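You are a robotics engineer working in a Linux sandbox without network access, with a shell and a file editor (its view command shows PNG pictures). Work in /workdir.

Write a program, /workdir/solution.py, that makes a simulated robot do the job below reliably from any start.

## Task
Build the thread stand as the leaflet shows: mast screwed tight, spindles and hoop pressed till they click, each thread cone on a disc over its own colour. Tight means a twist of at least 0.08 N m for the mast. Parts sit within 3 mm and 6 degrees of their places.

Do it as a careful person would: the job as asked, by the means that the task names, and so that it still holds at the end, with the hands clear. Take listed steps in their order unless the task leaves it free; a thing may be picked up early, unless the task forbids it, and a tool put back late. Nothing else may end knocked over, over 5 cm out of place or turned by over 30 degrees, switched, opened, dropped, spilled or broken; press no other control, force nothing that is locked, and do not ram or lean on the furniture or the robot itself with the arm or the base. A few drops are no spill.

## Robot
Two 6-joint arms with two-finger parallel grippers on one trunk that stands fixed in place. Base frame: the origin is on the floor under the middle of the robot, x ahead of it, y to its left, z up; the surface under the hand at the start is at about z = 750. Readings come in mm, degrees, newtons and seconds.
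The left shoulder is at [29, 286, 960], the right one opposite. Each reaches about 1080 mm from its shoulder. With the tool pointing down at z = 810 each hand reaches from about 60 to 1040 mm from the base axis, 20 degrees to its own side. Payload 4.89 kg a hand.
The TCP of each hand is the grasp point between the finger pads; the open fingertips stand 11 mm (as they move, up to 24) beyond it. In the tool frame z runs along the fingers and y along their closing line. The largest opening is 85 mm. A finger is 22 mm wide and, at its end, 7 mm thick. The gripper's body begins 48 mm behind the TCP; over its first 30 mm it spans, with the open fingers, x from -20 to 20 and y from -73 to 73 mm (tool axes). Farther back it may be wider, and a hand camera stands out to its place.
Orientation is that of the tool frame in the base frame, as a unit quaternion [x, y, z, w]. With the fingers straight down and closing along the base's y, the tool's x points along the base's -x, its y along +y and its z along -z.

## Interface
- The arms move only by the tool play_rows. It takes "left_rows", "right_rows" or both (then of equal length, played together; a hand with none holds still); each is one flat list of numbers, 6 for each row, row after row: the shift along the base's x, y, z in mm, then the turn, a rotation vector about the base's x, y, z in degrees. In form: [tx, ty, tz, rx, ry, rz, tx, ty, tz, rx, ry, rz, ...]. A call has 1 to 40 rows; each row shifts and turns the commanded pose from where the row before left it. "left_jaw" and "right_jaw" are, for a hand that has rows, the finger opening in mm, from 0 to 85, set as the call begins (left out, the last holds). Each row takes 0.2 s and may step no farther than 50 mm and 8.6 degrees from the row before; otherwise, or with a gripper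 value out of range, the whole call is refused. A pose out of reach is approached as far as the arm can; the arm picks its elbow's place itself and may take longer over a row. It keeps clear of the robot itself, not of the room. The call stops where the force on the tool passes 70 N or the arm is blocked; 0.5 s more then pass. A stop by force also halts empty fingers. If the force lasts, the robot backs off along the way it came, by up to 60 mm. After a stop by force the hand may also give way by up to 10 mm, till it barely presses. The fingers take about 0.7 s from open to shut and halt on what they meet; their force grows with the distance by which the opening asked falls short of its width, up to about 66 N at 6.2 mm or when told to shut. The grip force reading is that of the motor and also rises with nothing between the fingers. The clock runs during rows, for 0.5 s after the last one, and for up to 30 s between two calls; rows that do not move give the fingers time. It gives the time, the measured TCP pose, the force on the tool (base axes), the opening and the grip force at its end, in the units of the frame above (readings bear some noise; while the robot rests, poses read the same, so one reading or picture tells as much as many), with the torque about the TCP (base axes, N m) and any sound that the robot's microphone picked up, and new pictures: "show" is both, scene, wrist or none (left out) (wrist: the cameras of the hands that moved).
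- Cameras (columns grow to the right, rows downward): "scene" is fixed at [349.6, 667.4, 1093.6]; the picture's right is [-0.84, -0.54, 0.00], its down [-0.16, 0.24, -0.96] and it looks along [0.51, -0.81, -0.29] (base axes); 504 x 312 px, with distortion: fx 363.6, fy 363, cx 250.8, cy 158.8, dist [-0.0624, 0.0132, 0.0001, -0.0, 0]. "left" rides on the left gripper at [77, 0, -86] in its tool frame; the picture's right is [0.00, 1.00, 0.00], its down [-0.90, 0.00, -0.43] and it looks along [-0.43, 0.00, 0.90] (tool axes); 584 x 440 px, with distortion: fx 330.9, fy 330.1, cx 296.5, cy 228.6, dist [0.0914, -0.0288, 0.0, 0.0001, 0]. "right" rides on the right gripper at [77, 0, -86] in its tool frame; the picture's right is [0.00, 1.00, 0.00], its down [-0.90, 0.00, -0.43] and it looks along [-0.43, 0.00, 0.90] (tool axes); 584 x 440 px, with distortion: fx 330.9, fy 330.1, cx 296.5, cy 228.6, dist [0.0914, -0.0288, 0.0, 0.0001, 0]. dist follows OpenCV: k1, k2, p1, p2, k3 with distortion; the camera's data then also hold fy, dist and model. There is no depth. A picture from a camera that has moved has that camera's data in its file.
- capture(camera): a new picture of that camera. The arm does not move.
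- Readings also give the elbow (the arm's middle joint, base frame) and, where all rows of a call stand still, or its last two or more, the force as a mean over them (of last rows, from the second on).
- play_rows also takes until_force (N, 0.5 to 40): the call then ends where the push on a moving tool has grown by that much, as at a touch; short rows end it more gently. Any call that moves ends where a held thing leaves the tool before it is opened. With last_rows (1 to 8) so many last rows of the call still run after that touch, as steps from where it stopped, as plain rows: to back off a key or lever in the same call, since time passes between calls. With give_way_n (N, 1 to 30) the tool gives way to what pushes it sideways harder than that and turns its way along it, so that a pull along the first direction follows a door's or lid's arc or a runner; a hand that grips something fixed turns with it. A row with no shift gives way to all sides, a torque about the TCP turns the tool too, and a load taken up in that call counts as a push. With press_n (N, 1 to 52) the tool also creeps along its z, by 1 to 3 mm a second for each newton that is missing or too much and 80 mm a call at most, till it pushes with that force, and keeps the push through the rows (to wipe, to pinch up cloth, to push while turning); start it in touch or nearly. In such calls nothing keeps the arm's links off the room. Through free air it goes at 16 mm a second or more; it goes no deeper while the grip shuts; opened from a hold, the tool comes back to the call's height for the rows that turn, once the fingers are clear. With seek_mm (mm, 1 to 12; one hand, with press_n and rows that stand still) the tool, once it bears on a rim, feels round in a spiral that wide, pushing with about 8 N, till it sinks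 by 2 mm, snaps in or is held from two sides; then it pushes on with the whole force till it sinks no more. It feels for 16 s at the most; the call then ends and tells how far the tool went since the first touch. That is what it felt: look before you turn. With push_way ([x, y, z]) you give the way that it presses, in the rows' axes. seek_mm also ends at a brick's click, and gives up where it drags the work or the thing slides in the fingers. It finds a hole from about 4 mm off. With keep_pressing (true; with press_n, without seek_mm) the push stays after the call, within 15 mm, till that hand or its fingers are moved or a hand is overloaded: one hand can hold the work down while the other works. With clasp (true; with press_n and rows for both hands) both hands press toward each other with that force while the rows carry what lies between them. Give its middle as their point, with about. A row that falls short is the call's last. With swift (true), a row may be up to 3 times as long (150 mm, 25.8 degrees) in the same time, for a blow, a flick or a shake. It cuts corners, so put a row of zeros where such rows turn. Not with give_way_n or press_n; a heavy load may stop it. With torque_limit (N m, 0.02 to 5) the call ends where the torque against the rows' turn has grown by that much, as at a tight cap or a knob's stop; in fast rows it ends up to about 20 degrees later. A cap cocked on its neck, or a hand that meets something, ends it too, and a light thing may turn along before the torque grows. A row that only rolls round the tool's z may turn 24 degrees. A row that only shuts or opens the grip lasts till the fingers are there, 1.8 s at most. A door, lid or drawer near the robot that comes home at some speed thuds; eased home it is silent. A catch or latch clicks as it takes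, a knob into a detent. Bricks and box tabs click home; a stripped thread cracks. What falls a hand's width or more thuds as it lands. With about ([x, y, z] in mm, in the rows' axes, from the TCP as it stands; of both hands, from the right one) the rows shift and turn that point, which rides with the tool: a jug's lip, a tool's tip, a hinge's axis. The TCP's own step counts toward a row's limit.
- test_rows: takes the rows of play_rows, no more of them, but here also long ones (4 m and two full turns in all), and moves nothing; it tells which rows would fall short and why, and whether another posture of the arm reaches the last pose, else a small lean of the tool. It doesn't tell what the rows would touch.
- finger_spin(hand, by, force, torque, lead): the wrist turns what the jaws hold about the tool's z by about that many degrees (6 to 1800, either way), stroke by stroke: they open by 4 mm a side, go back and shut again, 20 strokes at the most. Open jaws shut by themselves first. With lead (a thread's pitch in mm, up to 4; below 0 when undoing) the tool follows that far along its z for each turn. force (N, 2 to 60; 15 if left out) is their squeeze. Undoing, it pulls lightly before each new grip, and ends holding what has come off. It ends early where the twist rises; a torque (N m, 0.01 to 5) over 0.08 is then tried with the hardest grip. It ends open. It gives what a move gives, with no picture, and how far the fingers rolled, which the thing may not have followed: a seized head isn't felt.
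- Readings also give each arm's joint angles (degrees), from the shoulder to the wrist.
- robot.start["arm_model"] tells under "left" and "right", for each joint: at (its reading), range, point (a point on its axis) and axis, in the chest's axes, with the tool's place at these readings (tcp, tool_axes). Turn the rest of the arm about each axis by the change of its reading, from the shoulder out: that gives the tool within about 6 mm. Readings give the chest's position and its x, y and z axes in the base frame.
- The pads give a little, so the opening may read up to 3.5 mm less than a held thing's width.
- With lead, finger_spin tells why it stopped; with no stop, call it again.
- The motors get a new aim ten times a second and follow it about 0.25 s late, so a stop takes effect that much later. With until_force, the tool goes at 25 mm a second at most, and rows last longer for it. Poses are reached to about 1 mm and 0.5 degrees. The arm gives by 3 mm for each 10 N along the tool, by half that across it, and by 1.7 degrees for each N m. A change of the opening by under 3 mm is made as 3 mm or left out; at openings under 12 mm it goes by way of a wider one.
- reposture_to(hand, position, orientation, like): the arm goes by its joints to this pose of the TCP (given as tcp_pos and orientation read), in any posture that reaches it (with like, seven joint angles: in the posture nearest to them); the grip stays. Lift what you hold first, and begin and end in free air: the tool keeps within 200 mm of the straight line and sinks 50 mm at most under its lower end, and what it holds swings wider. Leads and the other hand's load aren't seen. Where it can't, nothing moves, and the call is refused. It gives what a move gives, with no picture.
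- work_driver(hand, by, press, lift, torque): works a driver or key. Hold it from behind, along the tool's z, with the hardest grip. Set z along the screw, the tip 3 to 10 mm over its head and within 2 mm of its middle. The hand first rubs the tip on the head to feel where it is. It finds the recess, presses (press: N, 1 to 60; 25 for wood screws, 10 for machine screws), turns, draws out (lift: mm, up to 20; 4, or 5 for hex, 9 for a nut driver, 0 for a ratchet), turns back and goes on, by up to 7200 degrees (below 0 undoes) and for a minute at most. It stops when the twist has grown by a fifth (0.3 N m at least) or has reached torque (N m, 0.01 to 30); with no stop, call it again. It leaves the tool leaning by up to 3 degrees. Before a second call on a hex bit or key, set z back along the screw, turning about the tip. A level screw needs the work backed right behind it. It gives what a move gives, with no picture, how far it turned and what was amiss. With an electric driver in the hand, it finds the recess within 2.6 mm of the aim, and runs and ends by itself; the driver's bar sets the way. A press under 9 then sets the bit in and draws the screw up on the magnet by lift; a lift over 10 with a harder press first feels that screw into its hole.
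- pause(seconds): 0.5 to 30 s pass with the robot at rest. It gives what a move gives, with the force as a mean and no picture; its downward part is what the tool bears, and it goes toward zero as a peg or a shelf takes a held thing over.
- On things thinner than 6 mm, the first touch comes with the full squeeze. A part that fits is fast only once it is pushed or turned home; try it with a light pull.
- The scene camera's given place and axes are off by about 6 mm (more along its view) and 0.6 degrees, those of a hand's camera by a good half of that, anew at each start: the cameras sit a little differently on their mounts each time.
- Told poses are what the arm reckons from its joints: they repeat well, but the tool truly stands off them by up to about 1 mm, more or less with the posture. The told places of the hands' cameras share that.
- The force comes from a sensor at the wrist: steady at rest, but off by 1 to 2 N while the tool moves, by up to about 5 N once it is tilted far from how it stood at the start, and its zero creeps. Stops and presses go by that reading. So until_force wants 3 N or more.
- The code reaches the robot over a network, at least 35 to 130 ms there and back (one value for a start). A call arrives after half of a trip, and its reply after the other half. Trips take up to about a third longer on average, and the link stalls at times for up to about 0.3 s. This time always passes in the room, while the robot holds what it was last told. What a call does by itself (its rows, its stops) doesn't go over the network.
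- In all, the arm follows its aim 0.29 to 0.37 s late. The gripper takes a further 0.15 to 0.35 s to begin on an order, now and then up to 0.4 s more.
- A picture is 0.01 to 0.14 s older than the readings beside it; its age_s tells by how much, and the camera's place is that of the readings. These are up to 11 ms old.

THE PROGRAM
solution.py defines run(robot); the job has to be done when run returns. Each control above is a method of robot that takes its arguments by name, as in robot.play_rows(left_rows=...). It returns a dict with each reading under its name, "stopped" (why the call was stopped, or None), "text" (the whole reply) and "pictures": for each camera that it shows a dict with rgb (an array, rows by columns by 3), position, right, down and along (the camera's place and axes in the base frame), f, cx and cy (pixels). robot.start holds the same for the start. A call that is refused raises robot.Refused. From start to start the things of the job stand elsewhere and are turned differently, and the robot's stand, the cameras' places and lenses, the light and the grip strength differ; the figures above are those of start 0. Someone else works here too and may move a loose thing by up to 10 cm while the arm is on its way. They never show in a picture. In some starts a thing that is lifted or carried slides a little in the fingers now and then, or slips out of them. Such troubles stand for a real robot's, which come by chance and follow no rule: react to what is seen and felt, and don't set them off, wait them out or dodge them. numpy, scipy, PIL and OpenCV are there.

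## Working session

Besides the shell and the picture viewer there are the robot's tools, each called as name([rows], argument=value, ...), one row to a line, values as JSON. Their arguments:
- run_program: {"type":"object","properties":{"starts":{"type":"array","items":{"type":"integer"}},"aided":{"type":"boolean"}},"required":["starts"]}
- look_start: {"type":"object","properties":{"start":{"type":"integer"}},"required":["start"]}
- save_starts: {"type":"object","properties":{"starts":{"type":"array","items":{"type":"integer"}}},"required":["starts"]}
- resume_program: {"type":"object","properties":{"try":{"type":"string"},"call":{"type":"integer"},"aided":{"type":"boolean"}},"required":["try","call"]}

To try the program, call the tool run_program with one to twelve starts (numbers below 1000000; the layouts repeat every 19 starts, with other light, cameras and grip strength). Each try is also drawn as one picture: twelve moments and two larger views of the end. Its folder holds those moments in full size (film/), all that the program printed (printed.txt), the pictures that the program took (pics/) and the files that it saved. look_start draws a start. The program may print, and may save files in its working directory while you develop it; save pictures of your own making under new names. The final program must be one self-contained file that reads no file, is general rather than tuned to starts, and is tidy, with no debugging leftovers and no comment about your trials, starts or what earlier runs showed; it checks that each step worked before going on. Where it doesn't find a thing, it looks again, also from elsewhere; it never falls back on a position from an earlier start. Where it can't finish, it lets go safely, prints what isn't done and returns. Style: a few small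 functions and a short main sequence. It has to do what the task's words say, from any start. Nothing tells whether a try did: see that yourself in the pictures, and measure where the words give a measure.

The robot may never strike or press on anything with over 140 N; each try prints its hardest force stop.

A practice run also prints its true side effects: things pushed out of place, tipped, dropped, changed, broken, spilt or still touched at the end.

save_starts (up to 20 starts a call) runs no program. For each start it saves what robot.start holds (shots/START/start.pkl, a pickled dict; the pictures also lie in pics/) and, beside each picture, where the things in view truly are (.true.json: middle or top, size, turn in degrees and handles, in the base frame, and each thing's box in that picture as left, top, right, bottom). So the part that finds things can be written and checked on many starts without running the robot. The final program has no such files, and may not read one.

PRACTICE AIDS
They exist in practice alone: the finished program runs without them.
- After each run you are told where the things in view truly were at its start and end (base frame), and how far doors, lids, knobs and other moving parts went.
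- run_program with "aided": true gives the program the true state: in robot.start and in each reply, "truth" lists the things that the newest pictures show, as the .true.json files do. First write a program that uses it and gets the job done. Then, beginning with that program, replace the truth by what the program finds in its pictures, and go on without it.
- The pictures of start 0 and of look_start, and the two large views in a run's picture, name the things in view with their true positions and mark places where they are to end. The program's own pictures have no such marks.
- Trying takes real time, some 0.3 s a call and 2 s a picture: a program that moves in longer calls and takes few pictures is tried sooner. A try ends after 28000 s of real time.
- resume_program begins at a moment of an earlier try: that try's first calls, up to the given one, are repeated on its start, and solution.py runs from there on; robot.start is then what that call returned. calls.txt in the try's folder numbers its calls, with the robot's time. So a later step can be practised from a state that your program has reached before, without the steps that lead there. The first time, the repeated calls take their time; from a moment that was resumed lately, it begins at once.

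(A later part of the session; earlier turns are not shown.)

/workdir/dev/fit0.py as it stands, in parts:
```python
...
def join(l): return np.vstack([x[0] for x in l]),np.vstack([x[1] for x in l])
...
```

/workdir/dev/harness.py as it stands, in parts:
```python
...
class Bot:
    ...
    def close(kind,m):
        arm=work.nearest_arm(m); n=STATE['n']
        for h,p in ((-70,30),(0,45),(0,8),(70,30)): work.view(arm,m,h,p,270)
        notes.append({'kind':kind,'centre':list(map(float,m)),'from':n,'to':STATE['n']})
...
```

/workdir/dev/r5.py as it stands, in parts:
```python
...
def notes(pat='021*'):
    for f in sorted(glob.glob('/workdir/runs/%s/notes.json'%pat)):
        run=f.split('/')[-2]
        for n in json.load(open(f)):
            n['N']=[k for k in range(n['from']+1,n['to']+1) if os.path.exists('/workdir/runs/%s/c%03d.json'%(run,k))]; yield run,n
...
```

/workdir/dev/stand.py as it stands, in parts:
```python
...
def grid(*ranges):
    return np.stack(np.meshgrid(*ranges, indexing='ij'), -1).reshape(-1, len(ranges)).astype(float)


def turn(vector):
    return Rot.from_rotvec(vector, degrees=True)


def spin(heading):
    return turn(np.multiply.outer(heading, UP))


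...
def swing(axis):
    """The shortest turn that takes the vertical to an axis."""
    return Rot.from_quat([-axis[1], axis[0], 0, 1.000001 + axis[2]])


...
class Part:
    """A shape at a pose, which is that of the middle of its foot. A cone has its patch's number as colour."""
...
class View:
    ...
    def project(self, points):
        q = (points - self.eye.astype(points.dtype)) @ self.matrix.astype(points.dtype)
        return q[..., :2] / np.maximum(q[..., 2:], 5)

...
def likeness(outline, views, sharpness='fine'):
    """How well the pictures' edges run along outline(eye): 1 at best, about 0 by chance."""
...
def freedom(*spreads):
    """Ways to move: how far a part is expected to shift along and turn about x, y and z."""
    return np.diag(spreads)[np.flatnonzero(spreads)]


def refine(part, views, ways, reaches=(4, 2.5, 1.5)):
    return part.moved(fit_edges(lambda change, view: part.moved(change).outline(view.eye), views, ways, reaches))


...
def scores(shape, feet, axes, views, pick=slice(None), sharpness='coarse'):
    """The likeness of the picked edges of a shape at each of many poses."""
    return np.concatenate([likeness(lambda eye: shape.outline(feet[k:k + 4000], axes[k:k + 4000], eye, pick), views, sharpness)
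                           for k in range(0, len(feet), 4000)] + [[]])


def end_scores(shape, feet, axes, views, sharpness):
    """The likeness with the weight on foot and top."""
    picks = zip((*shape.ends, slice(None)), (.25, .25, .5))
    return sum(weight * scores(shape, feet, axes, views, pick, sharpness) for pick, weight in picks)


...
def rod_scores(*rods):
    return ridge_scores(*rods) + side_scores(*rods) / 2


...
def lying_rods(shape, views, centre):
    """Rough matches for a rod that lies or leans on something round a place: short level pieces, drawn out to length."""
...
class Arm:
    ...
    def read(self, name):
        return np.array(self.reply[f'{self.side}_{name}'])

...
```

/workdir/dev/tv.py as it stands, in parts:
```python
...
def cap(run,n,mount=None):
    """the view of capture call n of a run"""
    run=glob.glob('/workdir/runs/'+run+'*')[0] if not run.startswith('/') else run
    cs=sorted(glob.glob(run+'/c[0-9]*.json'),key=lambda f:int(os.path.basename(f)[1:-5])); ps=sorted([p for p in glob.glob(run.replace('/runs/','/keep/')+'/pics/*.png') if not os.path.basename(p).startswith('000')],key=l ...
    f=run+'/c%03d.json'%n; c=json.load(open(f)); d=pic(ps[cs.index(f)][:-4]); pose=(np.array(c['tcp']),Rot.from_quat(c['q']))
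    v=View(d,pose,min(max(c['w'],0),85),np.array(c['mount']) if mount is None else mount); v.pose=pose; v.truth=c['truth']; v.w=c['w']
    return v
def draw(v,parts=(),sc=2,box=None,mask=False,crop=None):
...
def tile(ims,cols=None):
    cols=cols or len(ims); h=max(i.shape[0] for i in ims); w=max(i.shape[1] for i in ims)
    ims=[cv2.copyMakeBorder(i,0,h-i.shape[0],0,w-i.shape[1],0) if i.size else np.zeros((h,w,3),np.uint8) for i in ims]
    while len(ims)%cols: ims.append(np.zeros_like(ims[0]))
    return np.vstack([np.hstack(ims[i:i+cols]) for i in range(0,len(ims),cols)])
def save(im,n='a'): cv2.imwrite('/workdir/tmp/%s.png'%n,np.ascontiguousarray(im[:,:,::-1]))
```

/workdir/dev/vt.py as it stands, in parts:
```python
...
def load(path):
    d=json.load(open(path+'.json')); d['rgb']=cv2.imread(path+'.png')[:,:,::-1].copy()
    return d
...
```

View /workdir/tmp/a.png

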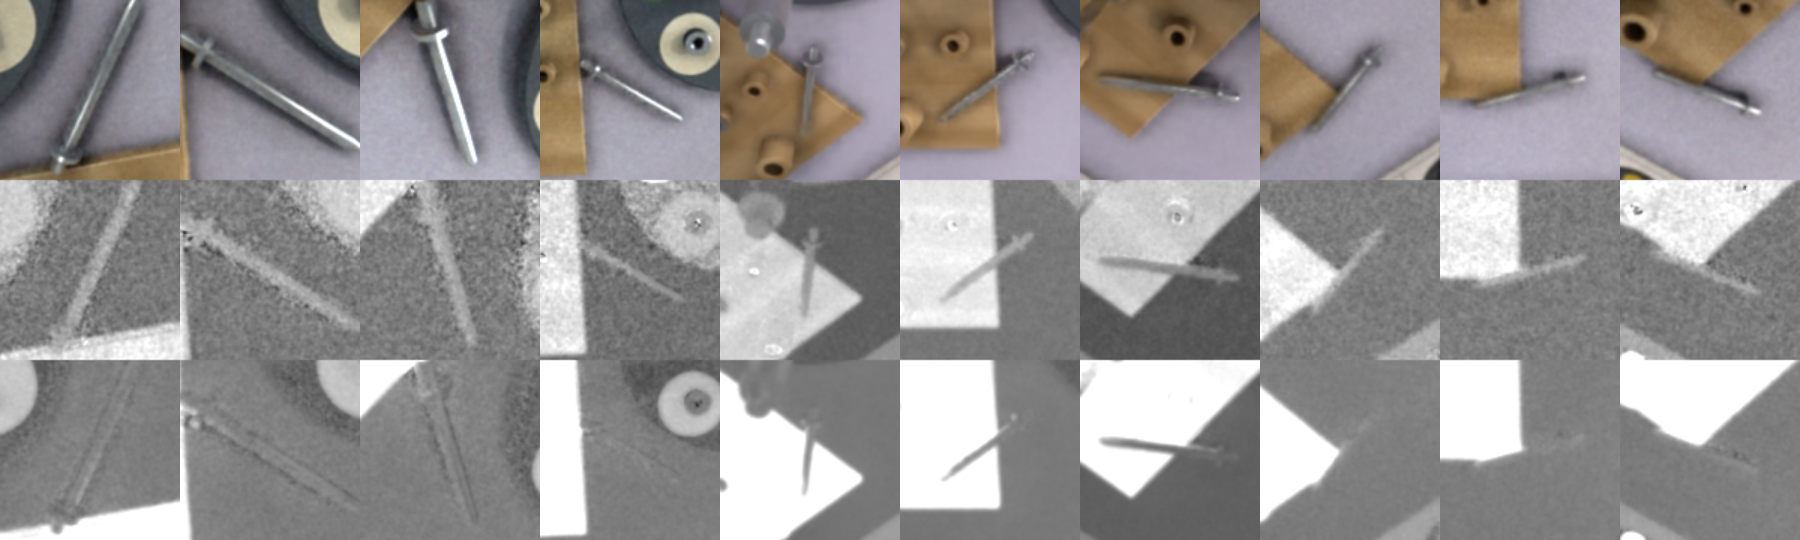

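```bash
cd /workdir; cat > dev/w0.py <<'E'
"""collects episodes with lying rods from the logs"""
import glob,json,re,os,pickle,numpy as np
num=lambda s:[float(x) for x in re.findall(r'-?\d+\.?\d*',s)]
E=[]
for d in sorted(glob.glob('/workdir/keep/0*')):
    run=os.path.basename(d); r='/workdir/runs/'+run
    if not os.path.exists(r+'/log.txt') or not os.path.isdir(d+'/pics'): continue
    def truth(N,name):
        T={}
        for k in N:
            for t in json.load(open(r+'/c%03d.json'%k))['truth']:
                if t['name'].split()[-1]==name and t['tilt']>20: T[tuple(t['centre'])]=t['tilt']
        return list(T.items())
    if os.path.exists(r+'/notes.json'):
        for n in json.load(open(r+'/notes.json')):
            N=[k for k in range(n['from']+1,n['to']+1) if os.path.exists(r+'/c%03d.json'%k)]; name='mast' if n['kind'].startswith('mast') else 'spindle'
            E.append(dict(run=run,kind='close' if 'close' in n['kind'] else 'wide',name=name,N=N,centre=n['centre'],truth=truth(N,name)))
        continue
    pics=[]; name=centre=None
    for l in open(r+'/log.txt'):
        if l.endswith('picture\n'): pics.append(int(l.split()[0][1:]))
        elif l.startswith('  #') and ' capt' in l: pass
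        elif l.startswith('find_parts') and ' at ' in l: name=l.split()[1]; centre=num(l.split(' at ')[1])[:2]+[750]
        elif l.startswith('lying_rods') and name: E.append(dict(run=run,kind='wide',name=name,N=pics[-3:],centre=centre,truth=truth(pics[-3:],name)))
        elif l.startswith('settle_rod') and 'axis' in l:
            nm=l.split()[1].split('[')[0]; foot=np.array(num(l.split('[')[1])[:3]); ax=np.array(num(l.split('axis')[1])[:3]); N=pics[-6 if run>='035' else -4:]
            E.append(dict(run=run,kind='close',name=nm,N=N,centre=list(foot+ax*(51 if nm=='spindle' else 90)),axis=ax,truth=truth(N,nm),m=num(l.split(' m')[-1])[0],found=False))
        elif l.startswith('found') and E and E[-1]['kind']=='close' and E[-1]['N'][-1]==pics[-1]: E[-1]['found']=True
pickle.dump(E,open('/workdir/tmp/rods.pkl','wb'))
import collections
print(collections.Counter((e['run'][:3],e['kind'],e['name'],bool(e['truth']),e.get('found')) for e in E))
E
dev/py dev/w0.py
```

```text
Counter({('022', 'close', 'spindle', True, False): 238, ('036', 'close', 'spindle', True, False): 100, ('035', 'close', 'spindle', True, False): 78, ('037', 'close', 'spindle', True, False): 67, ('037', 'close', 'spindle', False, False): 66, ('035', 'close', 'spindle', False, False): 47, ('026', 'close', 'spindle', True, False): 43, ('021', 'wide', 'spindle', True, None): 39, ('035', 'close', 'mast', False, False): 39, ('027', 'close', 'spindle', False, False): 33, ('037', 'wide', 'spindle', False, None): 31, ('037', 'wide', 'spindle', True, None): 23, ('021', 'close', 'spindle', True, None): 21, ('025', 'close', 'spindle', True, False): 16, ('037', 'close', 'spindle', False, True): 16, ('033', 'close', 'spindle', False, False): 11, ('028', 'close', 'spindle', False, False): 8, ('030', 'close', 'spindle',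 False, False): 8, ('034', 'close', 'spindle', False, False): 8, ('032', 'close', 'spindle', False, False): 7, ('037', 'close', 'spindle', True, True): 6, ('022', 'close', 'mast', False, False): 5, ('021', 'wide', 'mast', False, None): 4, ('021', 'close', 'mast', False, False): 3, ('021', 'close', 'mast', False, None): 2, ('021', 'wide', 'spindle', False, None): 1, ('022', 'close', 'spindle', False, False): 1, ('037', 'wide', 'hoop', False, None): 1})
```

```bash
cd /workdir; python3 - <<'E'
import re
s=open('dev/w0.py').read()
s=s.replace("""elif l.startswith('lying_rods') and name: E.append(dict(run=run,kind='wide',name=name,N=pics[-3:],centre=centre,truth=truth(pics[-3:],name)))""",
"""elif l.startswith('lying_rods'):
            nm=l.split()[1].split('[')[0] if '[' in l else 'spindle'; c=json.load(open(r+'/c%03d.json'%pics[-2])); from scipy.spatial.transform import Rotation as Rot
            R=Rot.from_quat(c['q']); eye=c['tcp']+R.apply([77,0,-86]); way=R.apply([-.43,0,.9]); at=eye+way*(790-eye[2])/way[2]-[30,0,40]
            E.append(dict(run=run,kind='wide',name=nm,N=pics[-3:],centre=list(at),truth=truth(pics[-3:],nm)))""")
s=s.replace("pickle.dump","""for e in E:
    T=[t for t in e['truth'] if np.hypot(*(np.array(t[0])-e['centre'])[:2])<(45 if e['kind']=='close' else 200)]; e['truth']=T
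pickle.dump""")
s+="""
U={}
for e in E:
    for t in e['truth']: U.setdefault((e['run'],t),[]).append(e['kind'][0]+'*'*bool(e.get('found')))
for k,v in U.items(): print(k[0][:3],k[0][9:],[int(x) for x in k[1][0]],k[1][1],''.join(v)[:30],end=' | ')
"""
open('dev/w0.py','w').write(s)
E
dev/py dev/w0.py
```

```text
Counter({('022', 'close', 'spindle', False, False): 203, ('037', 'close', 'spindle', False, False): 121, ('035', 'close', 'spindle', False, False): 101, ('036', 'close', 'spindle', False, False): 82, ('026', 'close', 'spindle', False, False): 43, ('037', 'wide', 'spindle', False, None): 43, ('022', 'wide', 'spindle', False, None): 42, ('021', 'wide', 'spindle', True, None): 39, ('035', 'close', 'mast', False, False): 39, ('022', 'close', 'spindle', True, False): 36, ('027', 'close', 'spindle', False, False): 33, ('035', 'wide', 'spindle', True, None): 30, ('035', 'wide', 'mast', False, None): 30, ('035', 'close', 'spindle', True, False): 24, ('022', 'wide', 'spindle', True, None): 22, ('035', 'wide', 'spindle', False, None): 22, ('021', 'close', 'spindle', True, None): 21, ('036', 'close', 'spindle', True, False): 18, ('036', 'wide', 'spindle', False, None): 18, ('037', 'close', 'spindle', False, True): 16, ('036', 'wide', 'spindle', True, None): 14, ('025', 'close', 'spindle', False, False): 12, ('037', 'wide', 'spindle', True, None): 12, ('037', 'close', 'spindle', True, False): 12, ('033', 'close', 'spindle', False, False): 11, ('027', 'wide', 'spindle', False, None): 9, ('033', 'wide', 'spindle', False, None): 9, ('028', 'wide', 'spindle', False, None): 8, ('028', 'close', 'spindle', False, False): 8, ('030', 'wide', 'spindle', False, None): 8, ('030', 'close', 'spindle', False, False): 8, ('032', 'wide', 'spindle', False, None): 8, ('034', 'wide', 'spindle',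 False, None): 8, ('034', 'close', 'spindle', False, False): 8, ('021', 'wide', 'mast', False, None): 7, ('026', 'wide', 'spindle', False, None): 7, ('032', 'close', 'spindle', False, False): 7, ('037', 'close', 'spindle', True, True): 6, ('022', 'wide', 'mast', False, None): 5, ('022', 'close', 'mast', False, False): 5, ('025', 'close', 'spindle', True, False): 4, ('026', 'wide', 'spindle', True, None): 4, ('021', 'close', 'mast', False, False): 3, ('025', 'wide', 'spindle', False, None): 3, ('021', 'close', 'mast', False, None): 2, ('021', 'wide', 'spindle', False, None): 1, ('025', 'wide', 'spindle', True, None): 1})
021 76 [731, -37, 771] 93 w | 021 76 [747, -48, 771] 93 wwwcc | 021 76 [732, -37, 771] 93 wwwcc | 021 78 [683, 1, 768] 98 wwwc | 021 78 [656, -170, 768] 90 wwwwc | 021 78 [582, -212, 761] 87 wwwc | 021 82 [746, -38, 768] 98 wwwwwc | 021 84 [640, -122, 775] 64 wwwwwc | 021 84 [600, -46, 777] 84 w | 021 84 [602, -46, 777] 84 wwwc | 021 84 [518, -136, 757] 93 wwwc | 021 86 [770, -93, 768] 98 wwwwwc | 021 86 [831, -139, 762] 90 wwwc | 021 86 [686, 101, 765] 103 wwc | 021 88 [652, -20, 778] 83 wwwwwc | 021 88 [682, -77, 766] 80 wwwwc | 021 88 [581, -90, 757] 93 wwwc | 021 90 [715, -43, 771] 93 wwwwc | 021 90 [787, -236, 762] 90 wwwc | 021 90 [775, -314, 765] 93 wwc | 021 92 [735, -88, 768] 98 wwwwwc | 021 92 [781, 69, 770] 95 wwwc | 021 92 [1022, -32, 757] 93 c | 022 107 [728, 68, 765] 103 wcwc | 022 110 [655, 73, 771] 93 wcwcwcwcwcwcwcwc | 022 110 [750, 157, 768] 98 wwwwww | 022 96 [823, 94, 765] 103 wwc | 022 96 [672, -20, 768] 90 wc | 022 97 [765, 21, 757] 93 wcwcccwcccwccwccccwcccwccwcccc | 025 1020 [935, -25, 757] 93 ccwcc | 026 140 [807, -258, 814] 23 wwww | 035 150 [710, -42, 771] 93 wc | 035 150 [751, -26, 774] 92 wc | 035 150 [757, -10, 774] 92 wc | 035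 150 [736, -52, 773] 95 wc | 035 150 [711, -35, 774] 95 wc | 035 150 [722, 4, 774] 95 wc | 035 150 [719, 7, 774] 95 wc | 035 153 [758, -9, 780] 79 wwcwc | 035 157 [680, -35, 775] 99 wc | 035 157 [691, -42, 771] 93 wc | 035 157 [642, -97, 768] 98 wc | 035 157 [734, 18, 771] 94 wcwc | 035 157 [705, 1, 771] 93 wc | 035 157 [702, -6, 771] 93 wc | 035 161 [768, 107, 768] 98 wcwcwc | 035 161 [774, 109, 768] 98 wcwwcwc | 035 161 [790, 77, 769] 96 wc | 035 161 [791, 76, 769] 96 wwww | 035 164 [640, 102, 772] 113 wc | 036 176 [851, -34, 765] 103 wcwccwwcccwcccwcwc | 036 178 [757, 31, 771] 93 wc | 036 178 [763, 33, 771] 93 wc | 036 178 [747, 61, 771] 93 wc | 036 178 [744, 64, 771] 93 wc | 036 178 [762, 87, 771] 94 wc | 036 178 [759, 92, 771] 94 wc | 036 178 [758, 93, 771] 94 wc | 037 181 [749, -146, 764] 94 wc* | 037 182 [462, 92, 7] 93 w | 037 185 [720, -61, 775] 99 wcwc | 037 188 [787, -166, 757] 93 wccwccwcccccc | 037 189 [755, -5, 768] 90 wc* | 037 189 [652, 67, 771] 93 wc* | 037 189 [632, 73, 770] 94 wc* | 037 189 [626, 39, 770] 95 wc* | 037 189 [615, 62, 769] 95 wc* | 
```

```bash
cd /workdir; cat > dev/w1.py <<'E'
"""dataset of lying rods"""
from tv import *
import pickle,copy
E=pickle.load(open('/workdir/tmp/rods.pkl','rb'))
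def episodes(kind,per=1):
    seen={}
    for e in E:
        if e['kind']==kind and e['name']=='spindle':
            T=[t for t in e['truth'] if t[0][2]>700 and t[1]>45]
            new=[t for t in T if seen.get((e['run'],tuple(np.round(np.array(t[0])/12))),0)<per]
            for t in new: k=(e['run'],tuple(np.round(np.array(t[0])/12))); seen[k]=seen.get(k,0)+1
            if new: yield {**e,'truth':T}
def hued(v,wc=600,wl=15,blur=.7,off=10):
    v=copy.copy(v); im=v.image+off; L=np.linalg.norm(im,axis=2,keepdims=True)
    v.image=np.float32(np.dstack([wc*im/L,wl*np.log(L)]))
    if blur: v.image=cv2.GaussianBlur(v.image,(0,0),blur)
    gx, gy = (cv2.Sobel(v.image, -1, k, 1 - k) / 8 for k in (1, 0))
    power = (gx * gx + gy * gy).sum(2)
    noise = 3 * np.median(power) + 2
    grain = np.dstack([(gy * gy - gx * gx).sum(2), -2 * (gx * gy).sum(2)]) / (power + noise)[..., None]
    v.fine, v.coarse = (cv2.GaussianBlur(np.float32(grain), (0, 0), b) for b in (.5, 1.6))
    return v
if __name__=='__main__':
    C=list(episodes('close')); print(len(C),len(list(episodes('wide')))); o=[]
    for e in C[int(sys.argv[1])::3]:
        v=cap(e['run'],e['N'][-2]); c=v.project(np.array(e['truth'][0][0])); x,y=int(np.clip(c[0],70,510)),int(np.clip(c[1],70,370)); h=hued(v)
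        a=v.image[y-70:y+70,x-70:x+70]*1.25; t=h.image[y-70:y+70,x-70:x+70]; t=(t-np.median(t,(0,1))); b=128+2*(t[...,:3]+t[...,3:])
        o.append(np.clip(np.vstack([a,b]),0,255).astype(np.uint8))
    save(tile(o,10))
E
dev/py dev/w1.py 0
```

```text
57 58
```

View /workdir/tmp/a.png

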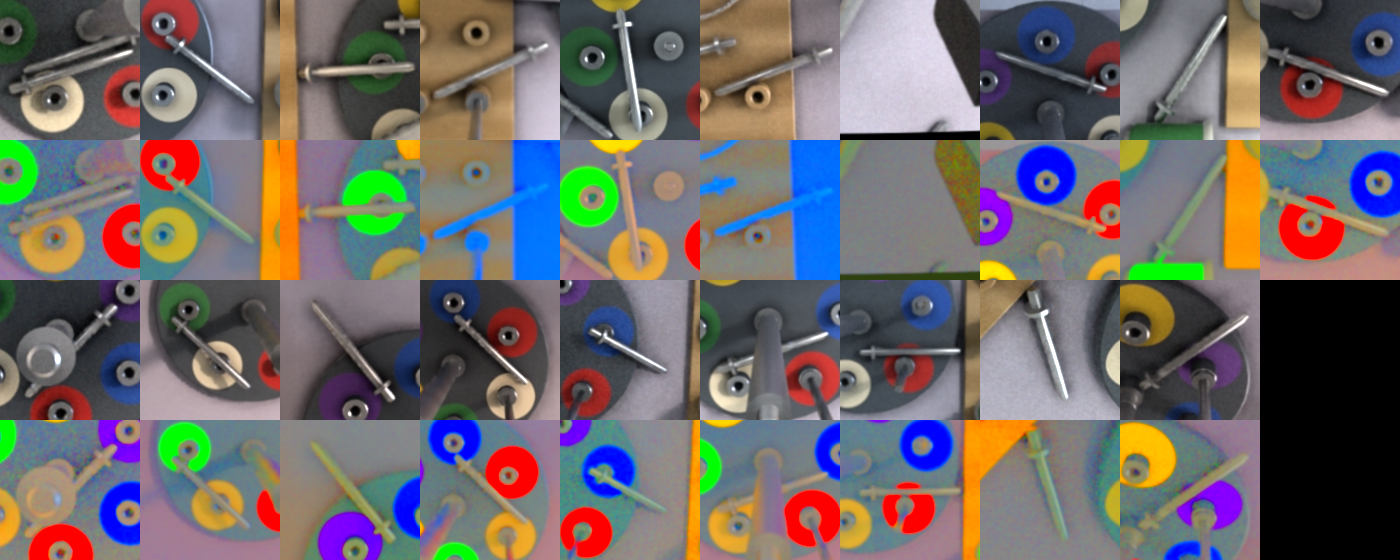

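```bash
cd /workdir; cat > dev/w2.py <<'E'
"""wide: rank of the true rod"""
from w1 import *
W=list(episodes('wide'))
for run,N,c,T in (('037_start183',[136,138,140],[701,-48,750],None),('037_start187',[181,183,185],[831,-120,750],None)): W.insert(0,dict(run=run,N=N,centre=c,truth=[]))
mode=sys.argv[2]; t0=time.time(); ranks=[]
for e in W[int(sys.argv[1])::2]:
    V=[cap(e['run'],k) for k in e['N']]
    if mode!='plain': V=[hued(v,*eval(mode)) for v in V]
    R=lying_rods(SPINDLE,V,np.array(e['centre'])); sc=[rod_scores(SPINDLE,p.middle[None],p.axis[None],71,V)[0] for p in R]; out='';hit=set()
    for t,_ in e['truth']:
        k=[i for i,p in enumerate(R) if np.linalg.norm(p.middle-t)<38]; hit|=set(k); out+=' #%d %.2f e%d'%(k[0],sc[k[0]],np.linalg.norm(R[k[0]].middle-t)) if k else ' MISS'; ranks.append(k[0] if k else 9)
    if not e['truth']: out=str([p.middle.round().tolist() for p in R])
    print(e['run'][:3],e['run'][9:],e['N'][0],out,'o'+''.join(' %.2f'%s for i,s in enumerate(sc) if i not in hit)[:10],end=' | ',flush=True)
print('\n',np.bincount(ranks),time.time()-t0)
E
(dev/py dev/w2.py 0 '600,15' > tmp/o0.txt 2>&1 &  dev/py dev/w2.py 1 '600,15' > tmp/o1.txt 2>&1; wait); cat tmp/o0.txt tmp/o1.txt
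```

```text
037 187 181 [[714.0, -252.0, 766.0], [725.0, -298.0, 773.0], [674.0, -246.0, 763.0]] o 0.67 0.62 | 021 76 126  MISS o | 021 78 109  #0 0.67 e14 o | 021 78 141  MISS #3 0.63 e14 #1 0.80 e8 o 0.87 0.70 | 021 84 107  #4 0.53 e6 o 0.62 0.69 | 021 84 139  MISS MISS #0 0.55 e9 o 0.54 0.59 | 021 86 125  MISS #0 1.08 e11 o 0.81 0.71 | 021 88 99  #1 0.62 e13 o 0.75 0.65 | 021 88 131  MISS #2 0.65 e4 #3 0.55 e13 o 0.77 0.70 | 021 90 125  MISS #0 1.06 e9 o 0.71 0.73 | 021 92 108  MISS o 0.65 0.54 | 022 107 426  #1 0.50 e10 o 0.67 0.57 | 022 110 499  MISS MISS o 0.68 0.69 | 022 96 432  MISS o | 025 1020 225  #0 0.82 e2 o 0.60 0.62 | 035 150 151  MISS o | 035 150 221  MISS o | 035 150 268  MISS o | 035 153 114  MISS o | 035 157 184  #0 0.63 e8 o | 035 157 260  MISS o | 035 157 360  MISS o 0.75 0.55 | 035 161 423  MISS o 0.59 0.60 | 036 176 131  #0 0.60 e6 o | 036 178 158  MISS o 0.67 0.62 | 036 178 361  MISS o | 037 181 221  #0 1.04 e17 o 0.81 0.69 | 037 188 151  MISS o 0.71 0.61 | 037 189 302  MISS o 0.82 0.76 | 037 189 364  #2 0.57 e13 o 0.70 0.71 | 
 [ 8  3  2  2  1  0  0  0  0 22] 97.20755672454834
037 183 136 [[772.0, -139.0, 760.0]] o 0.94 | 021 76 143  MISS MISS o 0.82 0.53 | 021 78 125  MISS o 0.71 0.77 | 021 82 119  #2 0.65 e18 o 0.76 0.76 | 021 84 123  MISS #4 0.49 e5 o 0.63 0.58 | 021 86 109  #4 0.62 e13 o 0.78 0.76 | 021 86 142  MISS #2 0.66 e17 MISS o 0.71 0.72 | 021 88 115  MISS #4 0.53 e13 o 0.71 0.68 | 021 90 109  MISS o 0.59 0.70 | 021 90 141  #1 1.01 e8 #0 1.19 e3 o 0.68 0.66 | 021 92 140  MISS MISS o 0.66 0.53 | 022 110 255  MISS o 0.64 0.47 | 022 96 280  #0 0.59 e11 o | 022 97 138  MISS o 0.66 | 035 150 132  MISS o | 035 150 177  #0 0.55 e3 o | 035 150 247  MISS o | 035 150 295  MISS o 0.46 | 035 157 156  #0 0.51 e30 o | 035 157 210  #0 0.64 e8 o | 035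 157 334  MISS o | 035 161 122  MISS o | 035 164 163  #0 0.52 e8 o | 036 178 130  MISS o 0.67 | 036 178 214  MISS o 0.70 0.57 | 036 178 545  MISS o | 037 185 440  MISS o 0.79 0.75 | 037 189 117  MISS o 0.75 0.73 | 037 189 333  MISS o 0.85 0.80 | 037 189 395  MISS o 0.82 0.74 | 
 [ 6  1  2  0  3  0  0  0  0 24] 97.34179019927979
```

```bash
cd /workdir; cat > dev/w3.py <<'E'
"""labels for the close episodes"""
from w1 import *
C=list(episodes('close')); out=[]; o=[]
for e in C:
    V=[cap(e['run'],k) for k in e['N']]; H=[hued(v,600,30,.7,20) for v in V]
    t,tilt=min(e['truth'],key=lambda t:np.linalg.norm(np.array(t[0])-e['centre'])); t=np.array(t)
    g=grid(np.arange(0,360,2),[-2,0,2],[-2,0,2],[-2,0,2]); ax=spin(g[:,0]).apply(turn([0,tilt,0]).apply(UP)); feet=t+g[:,1:]-51*ax
    s=end_scores(SPINDLE,feet,ax,H,'coarse'); k=np.argmax(s); p=refine(Part(SPINDLE,feet[k],swing(ax[k])),H,freedom(1,1,1,1,1,1),(2.5,1.5))
    out.append({**e,'foot':p.foot,'ax':p.axis}); print(e['run'][:3],e['run'][9:],e['N'][0],(p.middle-t).round(1),'%.2f %.2f'%(likeness(p.outline,V),likeness(p.outline,H)),end=' | ')
    v=max(V,key=lambda v:likeness(p.outline,[v])); c=v.project(t); x,y=int(np.clip(c[0],80,500)),int(np.clip(c[1],80,360)); im=draw(v,[p],1.2,crop=(x-80,y-80,x+80,y+80)).copy(); cv2.putText(im,str(len(o)),(2,14),0,.5,(255,255,0),2); o.append(im)
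pickle.dump(out,open('/workdir/tmp/close.pkl','wb')); save(tile(o,10))
E
dev/py dev/w3.py
```

```text
021 76 161 [-2.1  1.9  0.2] 0.09 0.07 | 021 78 159 [ 2.6 -1.8 -2.5] 0.20 0.21 | 021 78 167 [ 1.5 -1.   1.1] 0.46 0.48 | 021 78 176 [0.  0.5 0.2] 0.50 0.41 | 021 82 174 [-0.4  0.2  0.3] 0.46 0.43 | 021 84 157 [-0.1  1.7  1.5] 0.47 0.41 | 021 84 165 [-0.4  1.7  1.3] 0.52 0.40 | 021 84 173 [-0.8  1.3  0.3] 0.45 0.38 | 021 86 163 [ 0.2 -1.8  0.3] 0.43 0.43 | 021 86 171 [ 0.5 -1.7  0.3] 0.50 0.47 | 021 86 180 [ 0.3  1.4 -0.4] 0.37 0.36 | 021 88 151 [-2.5  2.   0.1] 0.22 0.18 | 021 88 159 [ 0.1 -1.5  0.9] 0.52 0.54 | 021 88 167 [ 0.2 -1.2  0.2] 0.54 0.50 | 021 90 159 [-1.6 -2.6  2.6] 0.20 0.18 | 021 90 167 [0.8 0.8 1. ] 0.45 0.46 | 021 90 175 [0.8 0.2 0.2] 0.48 0.55 | 021 92 160 [-0.3 -0.5  1. ] 0.42 0.37 | 021 92 168 [-2.5  1.9 -1. ] 0.27 0.20 | 021 92 177 [ 1.8  0.6 -2. ] 0.18 0.12 | 022 107 432 [-2.2 -1.8  0.8] 0.03 0.08 | 022 110 261 [ 0.6 -0.8  0.2] 0.47 0.41 | 022 96 364 [-0.2  0.6  0.4] 0.42 0.35 | 022 96 438 [ 2.  -2.1 -1.7] 0.19 0.19 | 022 97 144 [-2.3 -1.7 -2.4] 0.16 0.12 | 025 1020 185 [-1.7 -2.4 -1.8] 0.17 0.19 | 035 150 134 [-1.6  2.  -3. ] 0.14 0.16 | 035 150 153 [-1.6  2.3  0.7] 0.06 0.07 | 035 150 179 [ 1.4 -2.4 -1.9] 0.28 0.27 | 035 150 223 [-0.2  1.9  1.2] 0.19 0.13 | 035 150 249 [ 1.7 -1.6  0.4] 0.41 0.30 | 035 150 270 [-1.6 -1.8 -3.3] 0.08 0.11 | 035 150 297 [1.2 0.2 1.6] 0.34 0.26 | 035 153 179 [-1.8 -0.1 -0.1] 0.21 0.18 | 035 157 158 [-3.3 -2.1  3.4] 0.02 0.03 | 035 157 186 [ 2.1 -2.3  3. ] 0.16 0.12 | 035 157 212 [-0.   0.7  0.4] 0.47 0.45 | 035 157 270 [ 0.6  0.5 -1.5] 0.02 -0.01 | 035 157 336 [ 1.3  2.9 -1.5] 0.04 0.05 | 035 157 362 [-2.   1.6  0.2] 0.03 0.05 | 035 161 124 [-2.5  2.2 -1.3] 0.16 0.16 | 035 161 425 [0.6 1.7 2.7] 0.14 0.17 | 035 164 165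 [ 0.4 -1.2  1.6] 0.25 0.20 | 036 176 141 [ 0.3 -0.1  0.4] 0.34 0.30 | 036 178 132 [2.  2.2 2.3] 0.12 0.14 | 036 178 160 [-2.7  0.6 -0.4] 0.22 0.18 | 036 178 216 [0.2 1.9 1.1] 0.15 0.14 | 036 178 363 [-1.5 -0.1 -3.5] 0.08 0.08 | 036 178 547 [ 2.1  2.2 -2.7] 0.16 0.15 | 037 181 227 [ 0.4 -0.   1.1] 0.54 0.48 | 037 185 470 [-0.3  1.7 -2.6] 0.05 0.04 | 037 188 157 [ 0.   0.5 -2. ] -0.02 0.06 | 037 189 123 [-2.3  2.1  0. ] 0.12 0.10 | 037 189 308 [2.2 1.8 2.9] 0.02 0.06 | 037 189 339 [ 2.4 -0.6  1.8] 0.09 0.09 | 037 189 370 [-1.3  0.5  0.8] 0.43 0.39 | 037 189 401 [-1.3 -0.3  1.5] 0.43 0.39 | 
```

View /workdir/tmp/a.png

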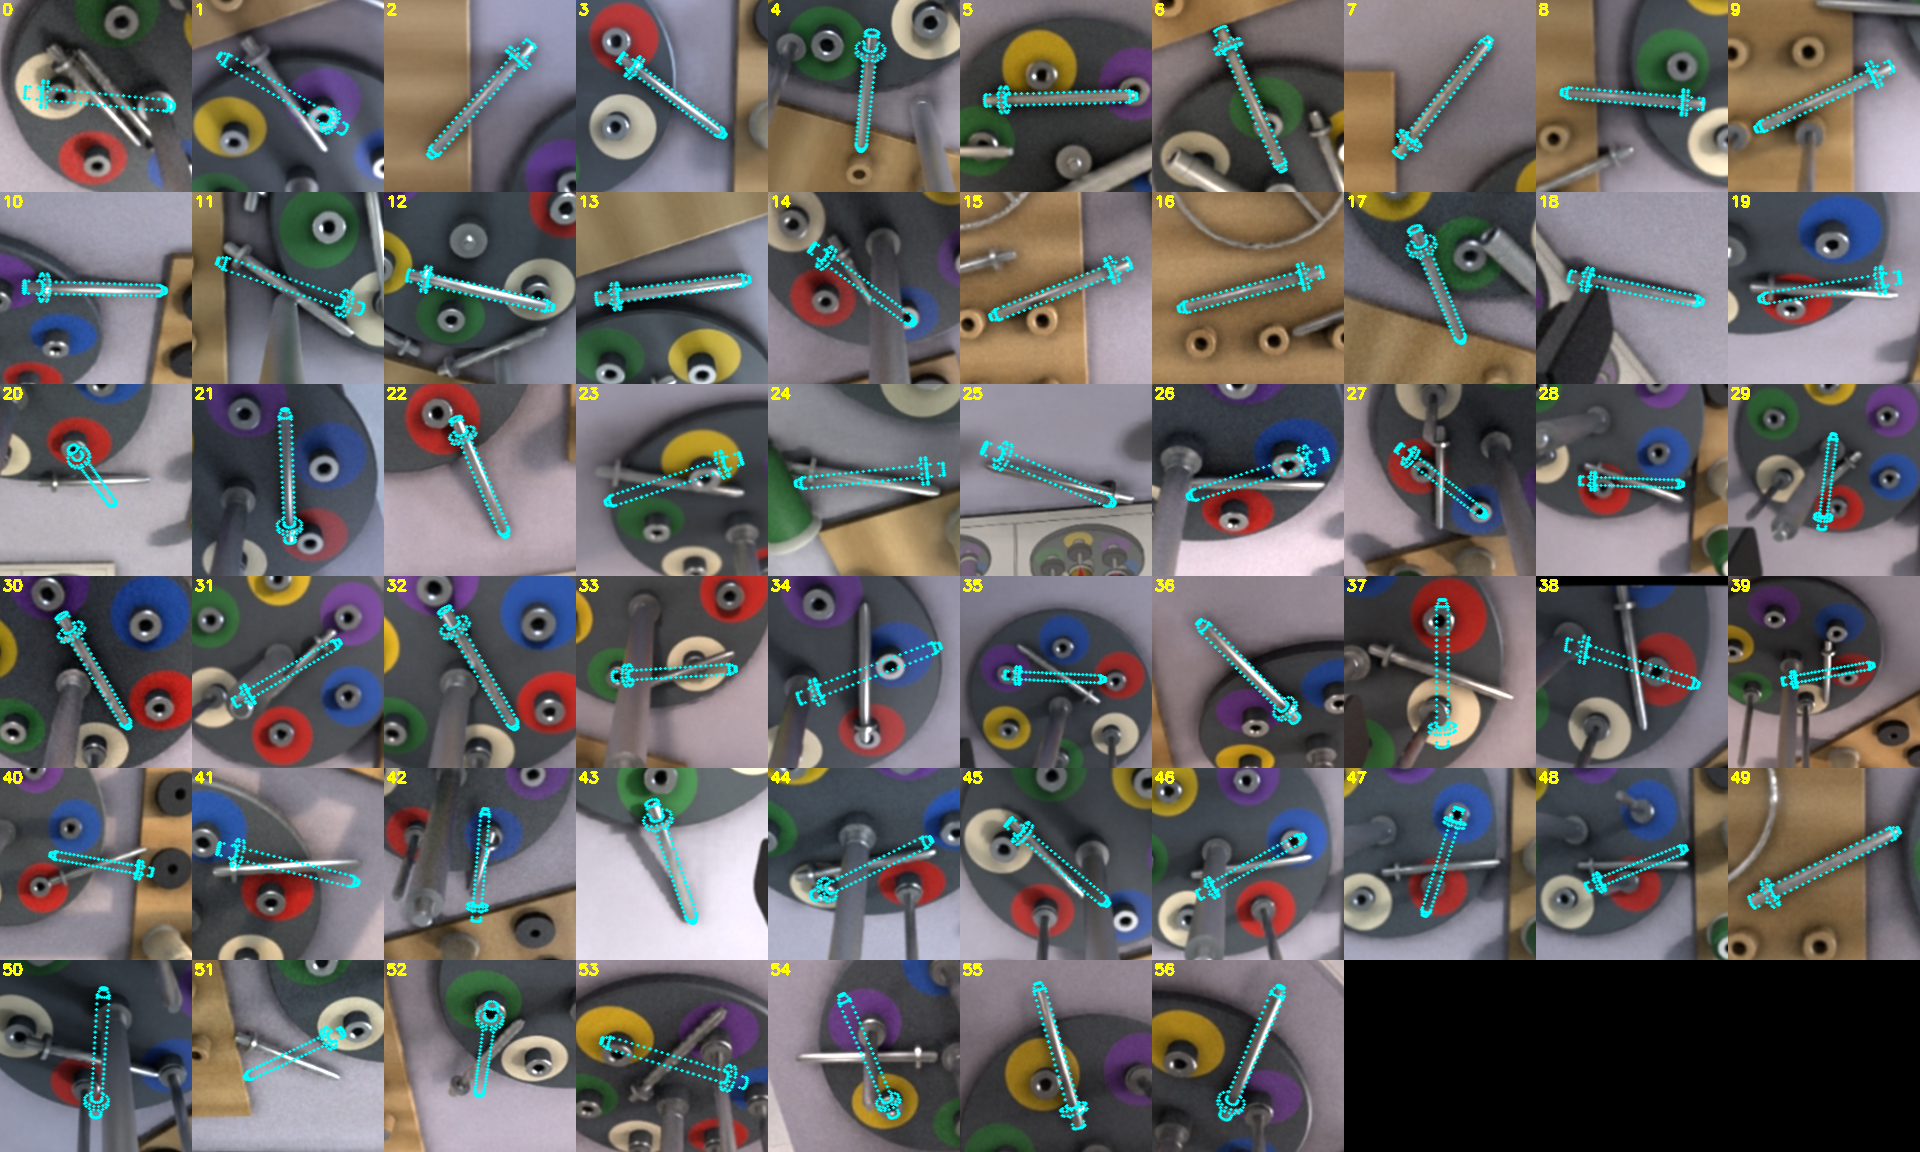

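```bash
cd /workdir; python3 - <<'E'
s=open('dev/w3.py').read()
s=s.replace("s=end_scores(SPINDLE,feet,ax,H,'coarse');","s=rod_scores(SPINDLE,feet+51*ax,ax,71,V)+rod_scores(SPINDLE,feet+51*ax,ax,71,H)+scores(SPINDLE,feet,ax,H)+scores(SPINDLE,feet,ax,V);")
s=s.replace("np.arange(0,360,2),[-2,0,2],[-2,0,2],[-2,0,2]","np.arange(0,360,1.5),[-1.5,0,1.5],[-1.5,0,1.5],[-1,1]")
s=s.replace("print(e['run'][:3],e['run'][9:],e['N'][0],(p.middle-t).round(1),","print(len(o),")
open('dev/w3.py','w').write(s)
E
dev/py dev/w3.py
```

```text
0 0.25 0.14 | 1 0.48 0.41 | 2 0.46 0.48 | 3 0.50 0.41 | 4 0.46 0.43 | 5 0.47 0.41 | 6 0.52 0.40 | 7 0.45 0.38 | 8 0.43 0.43 | 9 0.49 0.47 | 10 0.36 0.36 | 11 0.51 0.41 | 12 0.52 0.54 | 13 0.54 0.50 | 14 0.41 0.34 | 15 0.36 0.39 | 16 0.48 0.55 | 17 0.42 0.36 | 18 0.16 0.10 | 19 0.44 0.34 | 20 0.42 0.29 | 21 0.47 0.41 | 22 0.43 0.35 | 23 0.55 0.43 | 24 0.46 0.33 | 25 0.32 0.32 | 26 0.44 0.36 | 27 0.46 0.33 | 28 0.47 0.38 | 29 0.35 0.29 | 30 0.41 0.31 | 31 0.37 0.27 | 32 0.37 0.28 | 33 0.34 0.32 | 34 0.45 0.32 | 35 0.48 0.39 | 36 0.48 0.45 | 37 0.46 0.40 | 38 0.50 0.38 | 39 0.46 0.42 | 40 0.27 0.21 | 41 0.42 0.33 | 42 0.36 0.29 | 43 0.34 0.30 | 44 0.30 0.28 | 45 0.34 0.30 | 46 0.29 0.33 | 47 0.40 0.28 | 48 0.40 0.29 | 49 0.53 0.47 | 50 0.25 0.24 | 51 0.37 0.29 | 52 0.44 0.37 | 53 0.45 0.39 | 54 0.47 0.41 | 55 0.43 0.39 | 56 0.43 0.39 | 
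```

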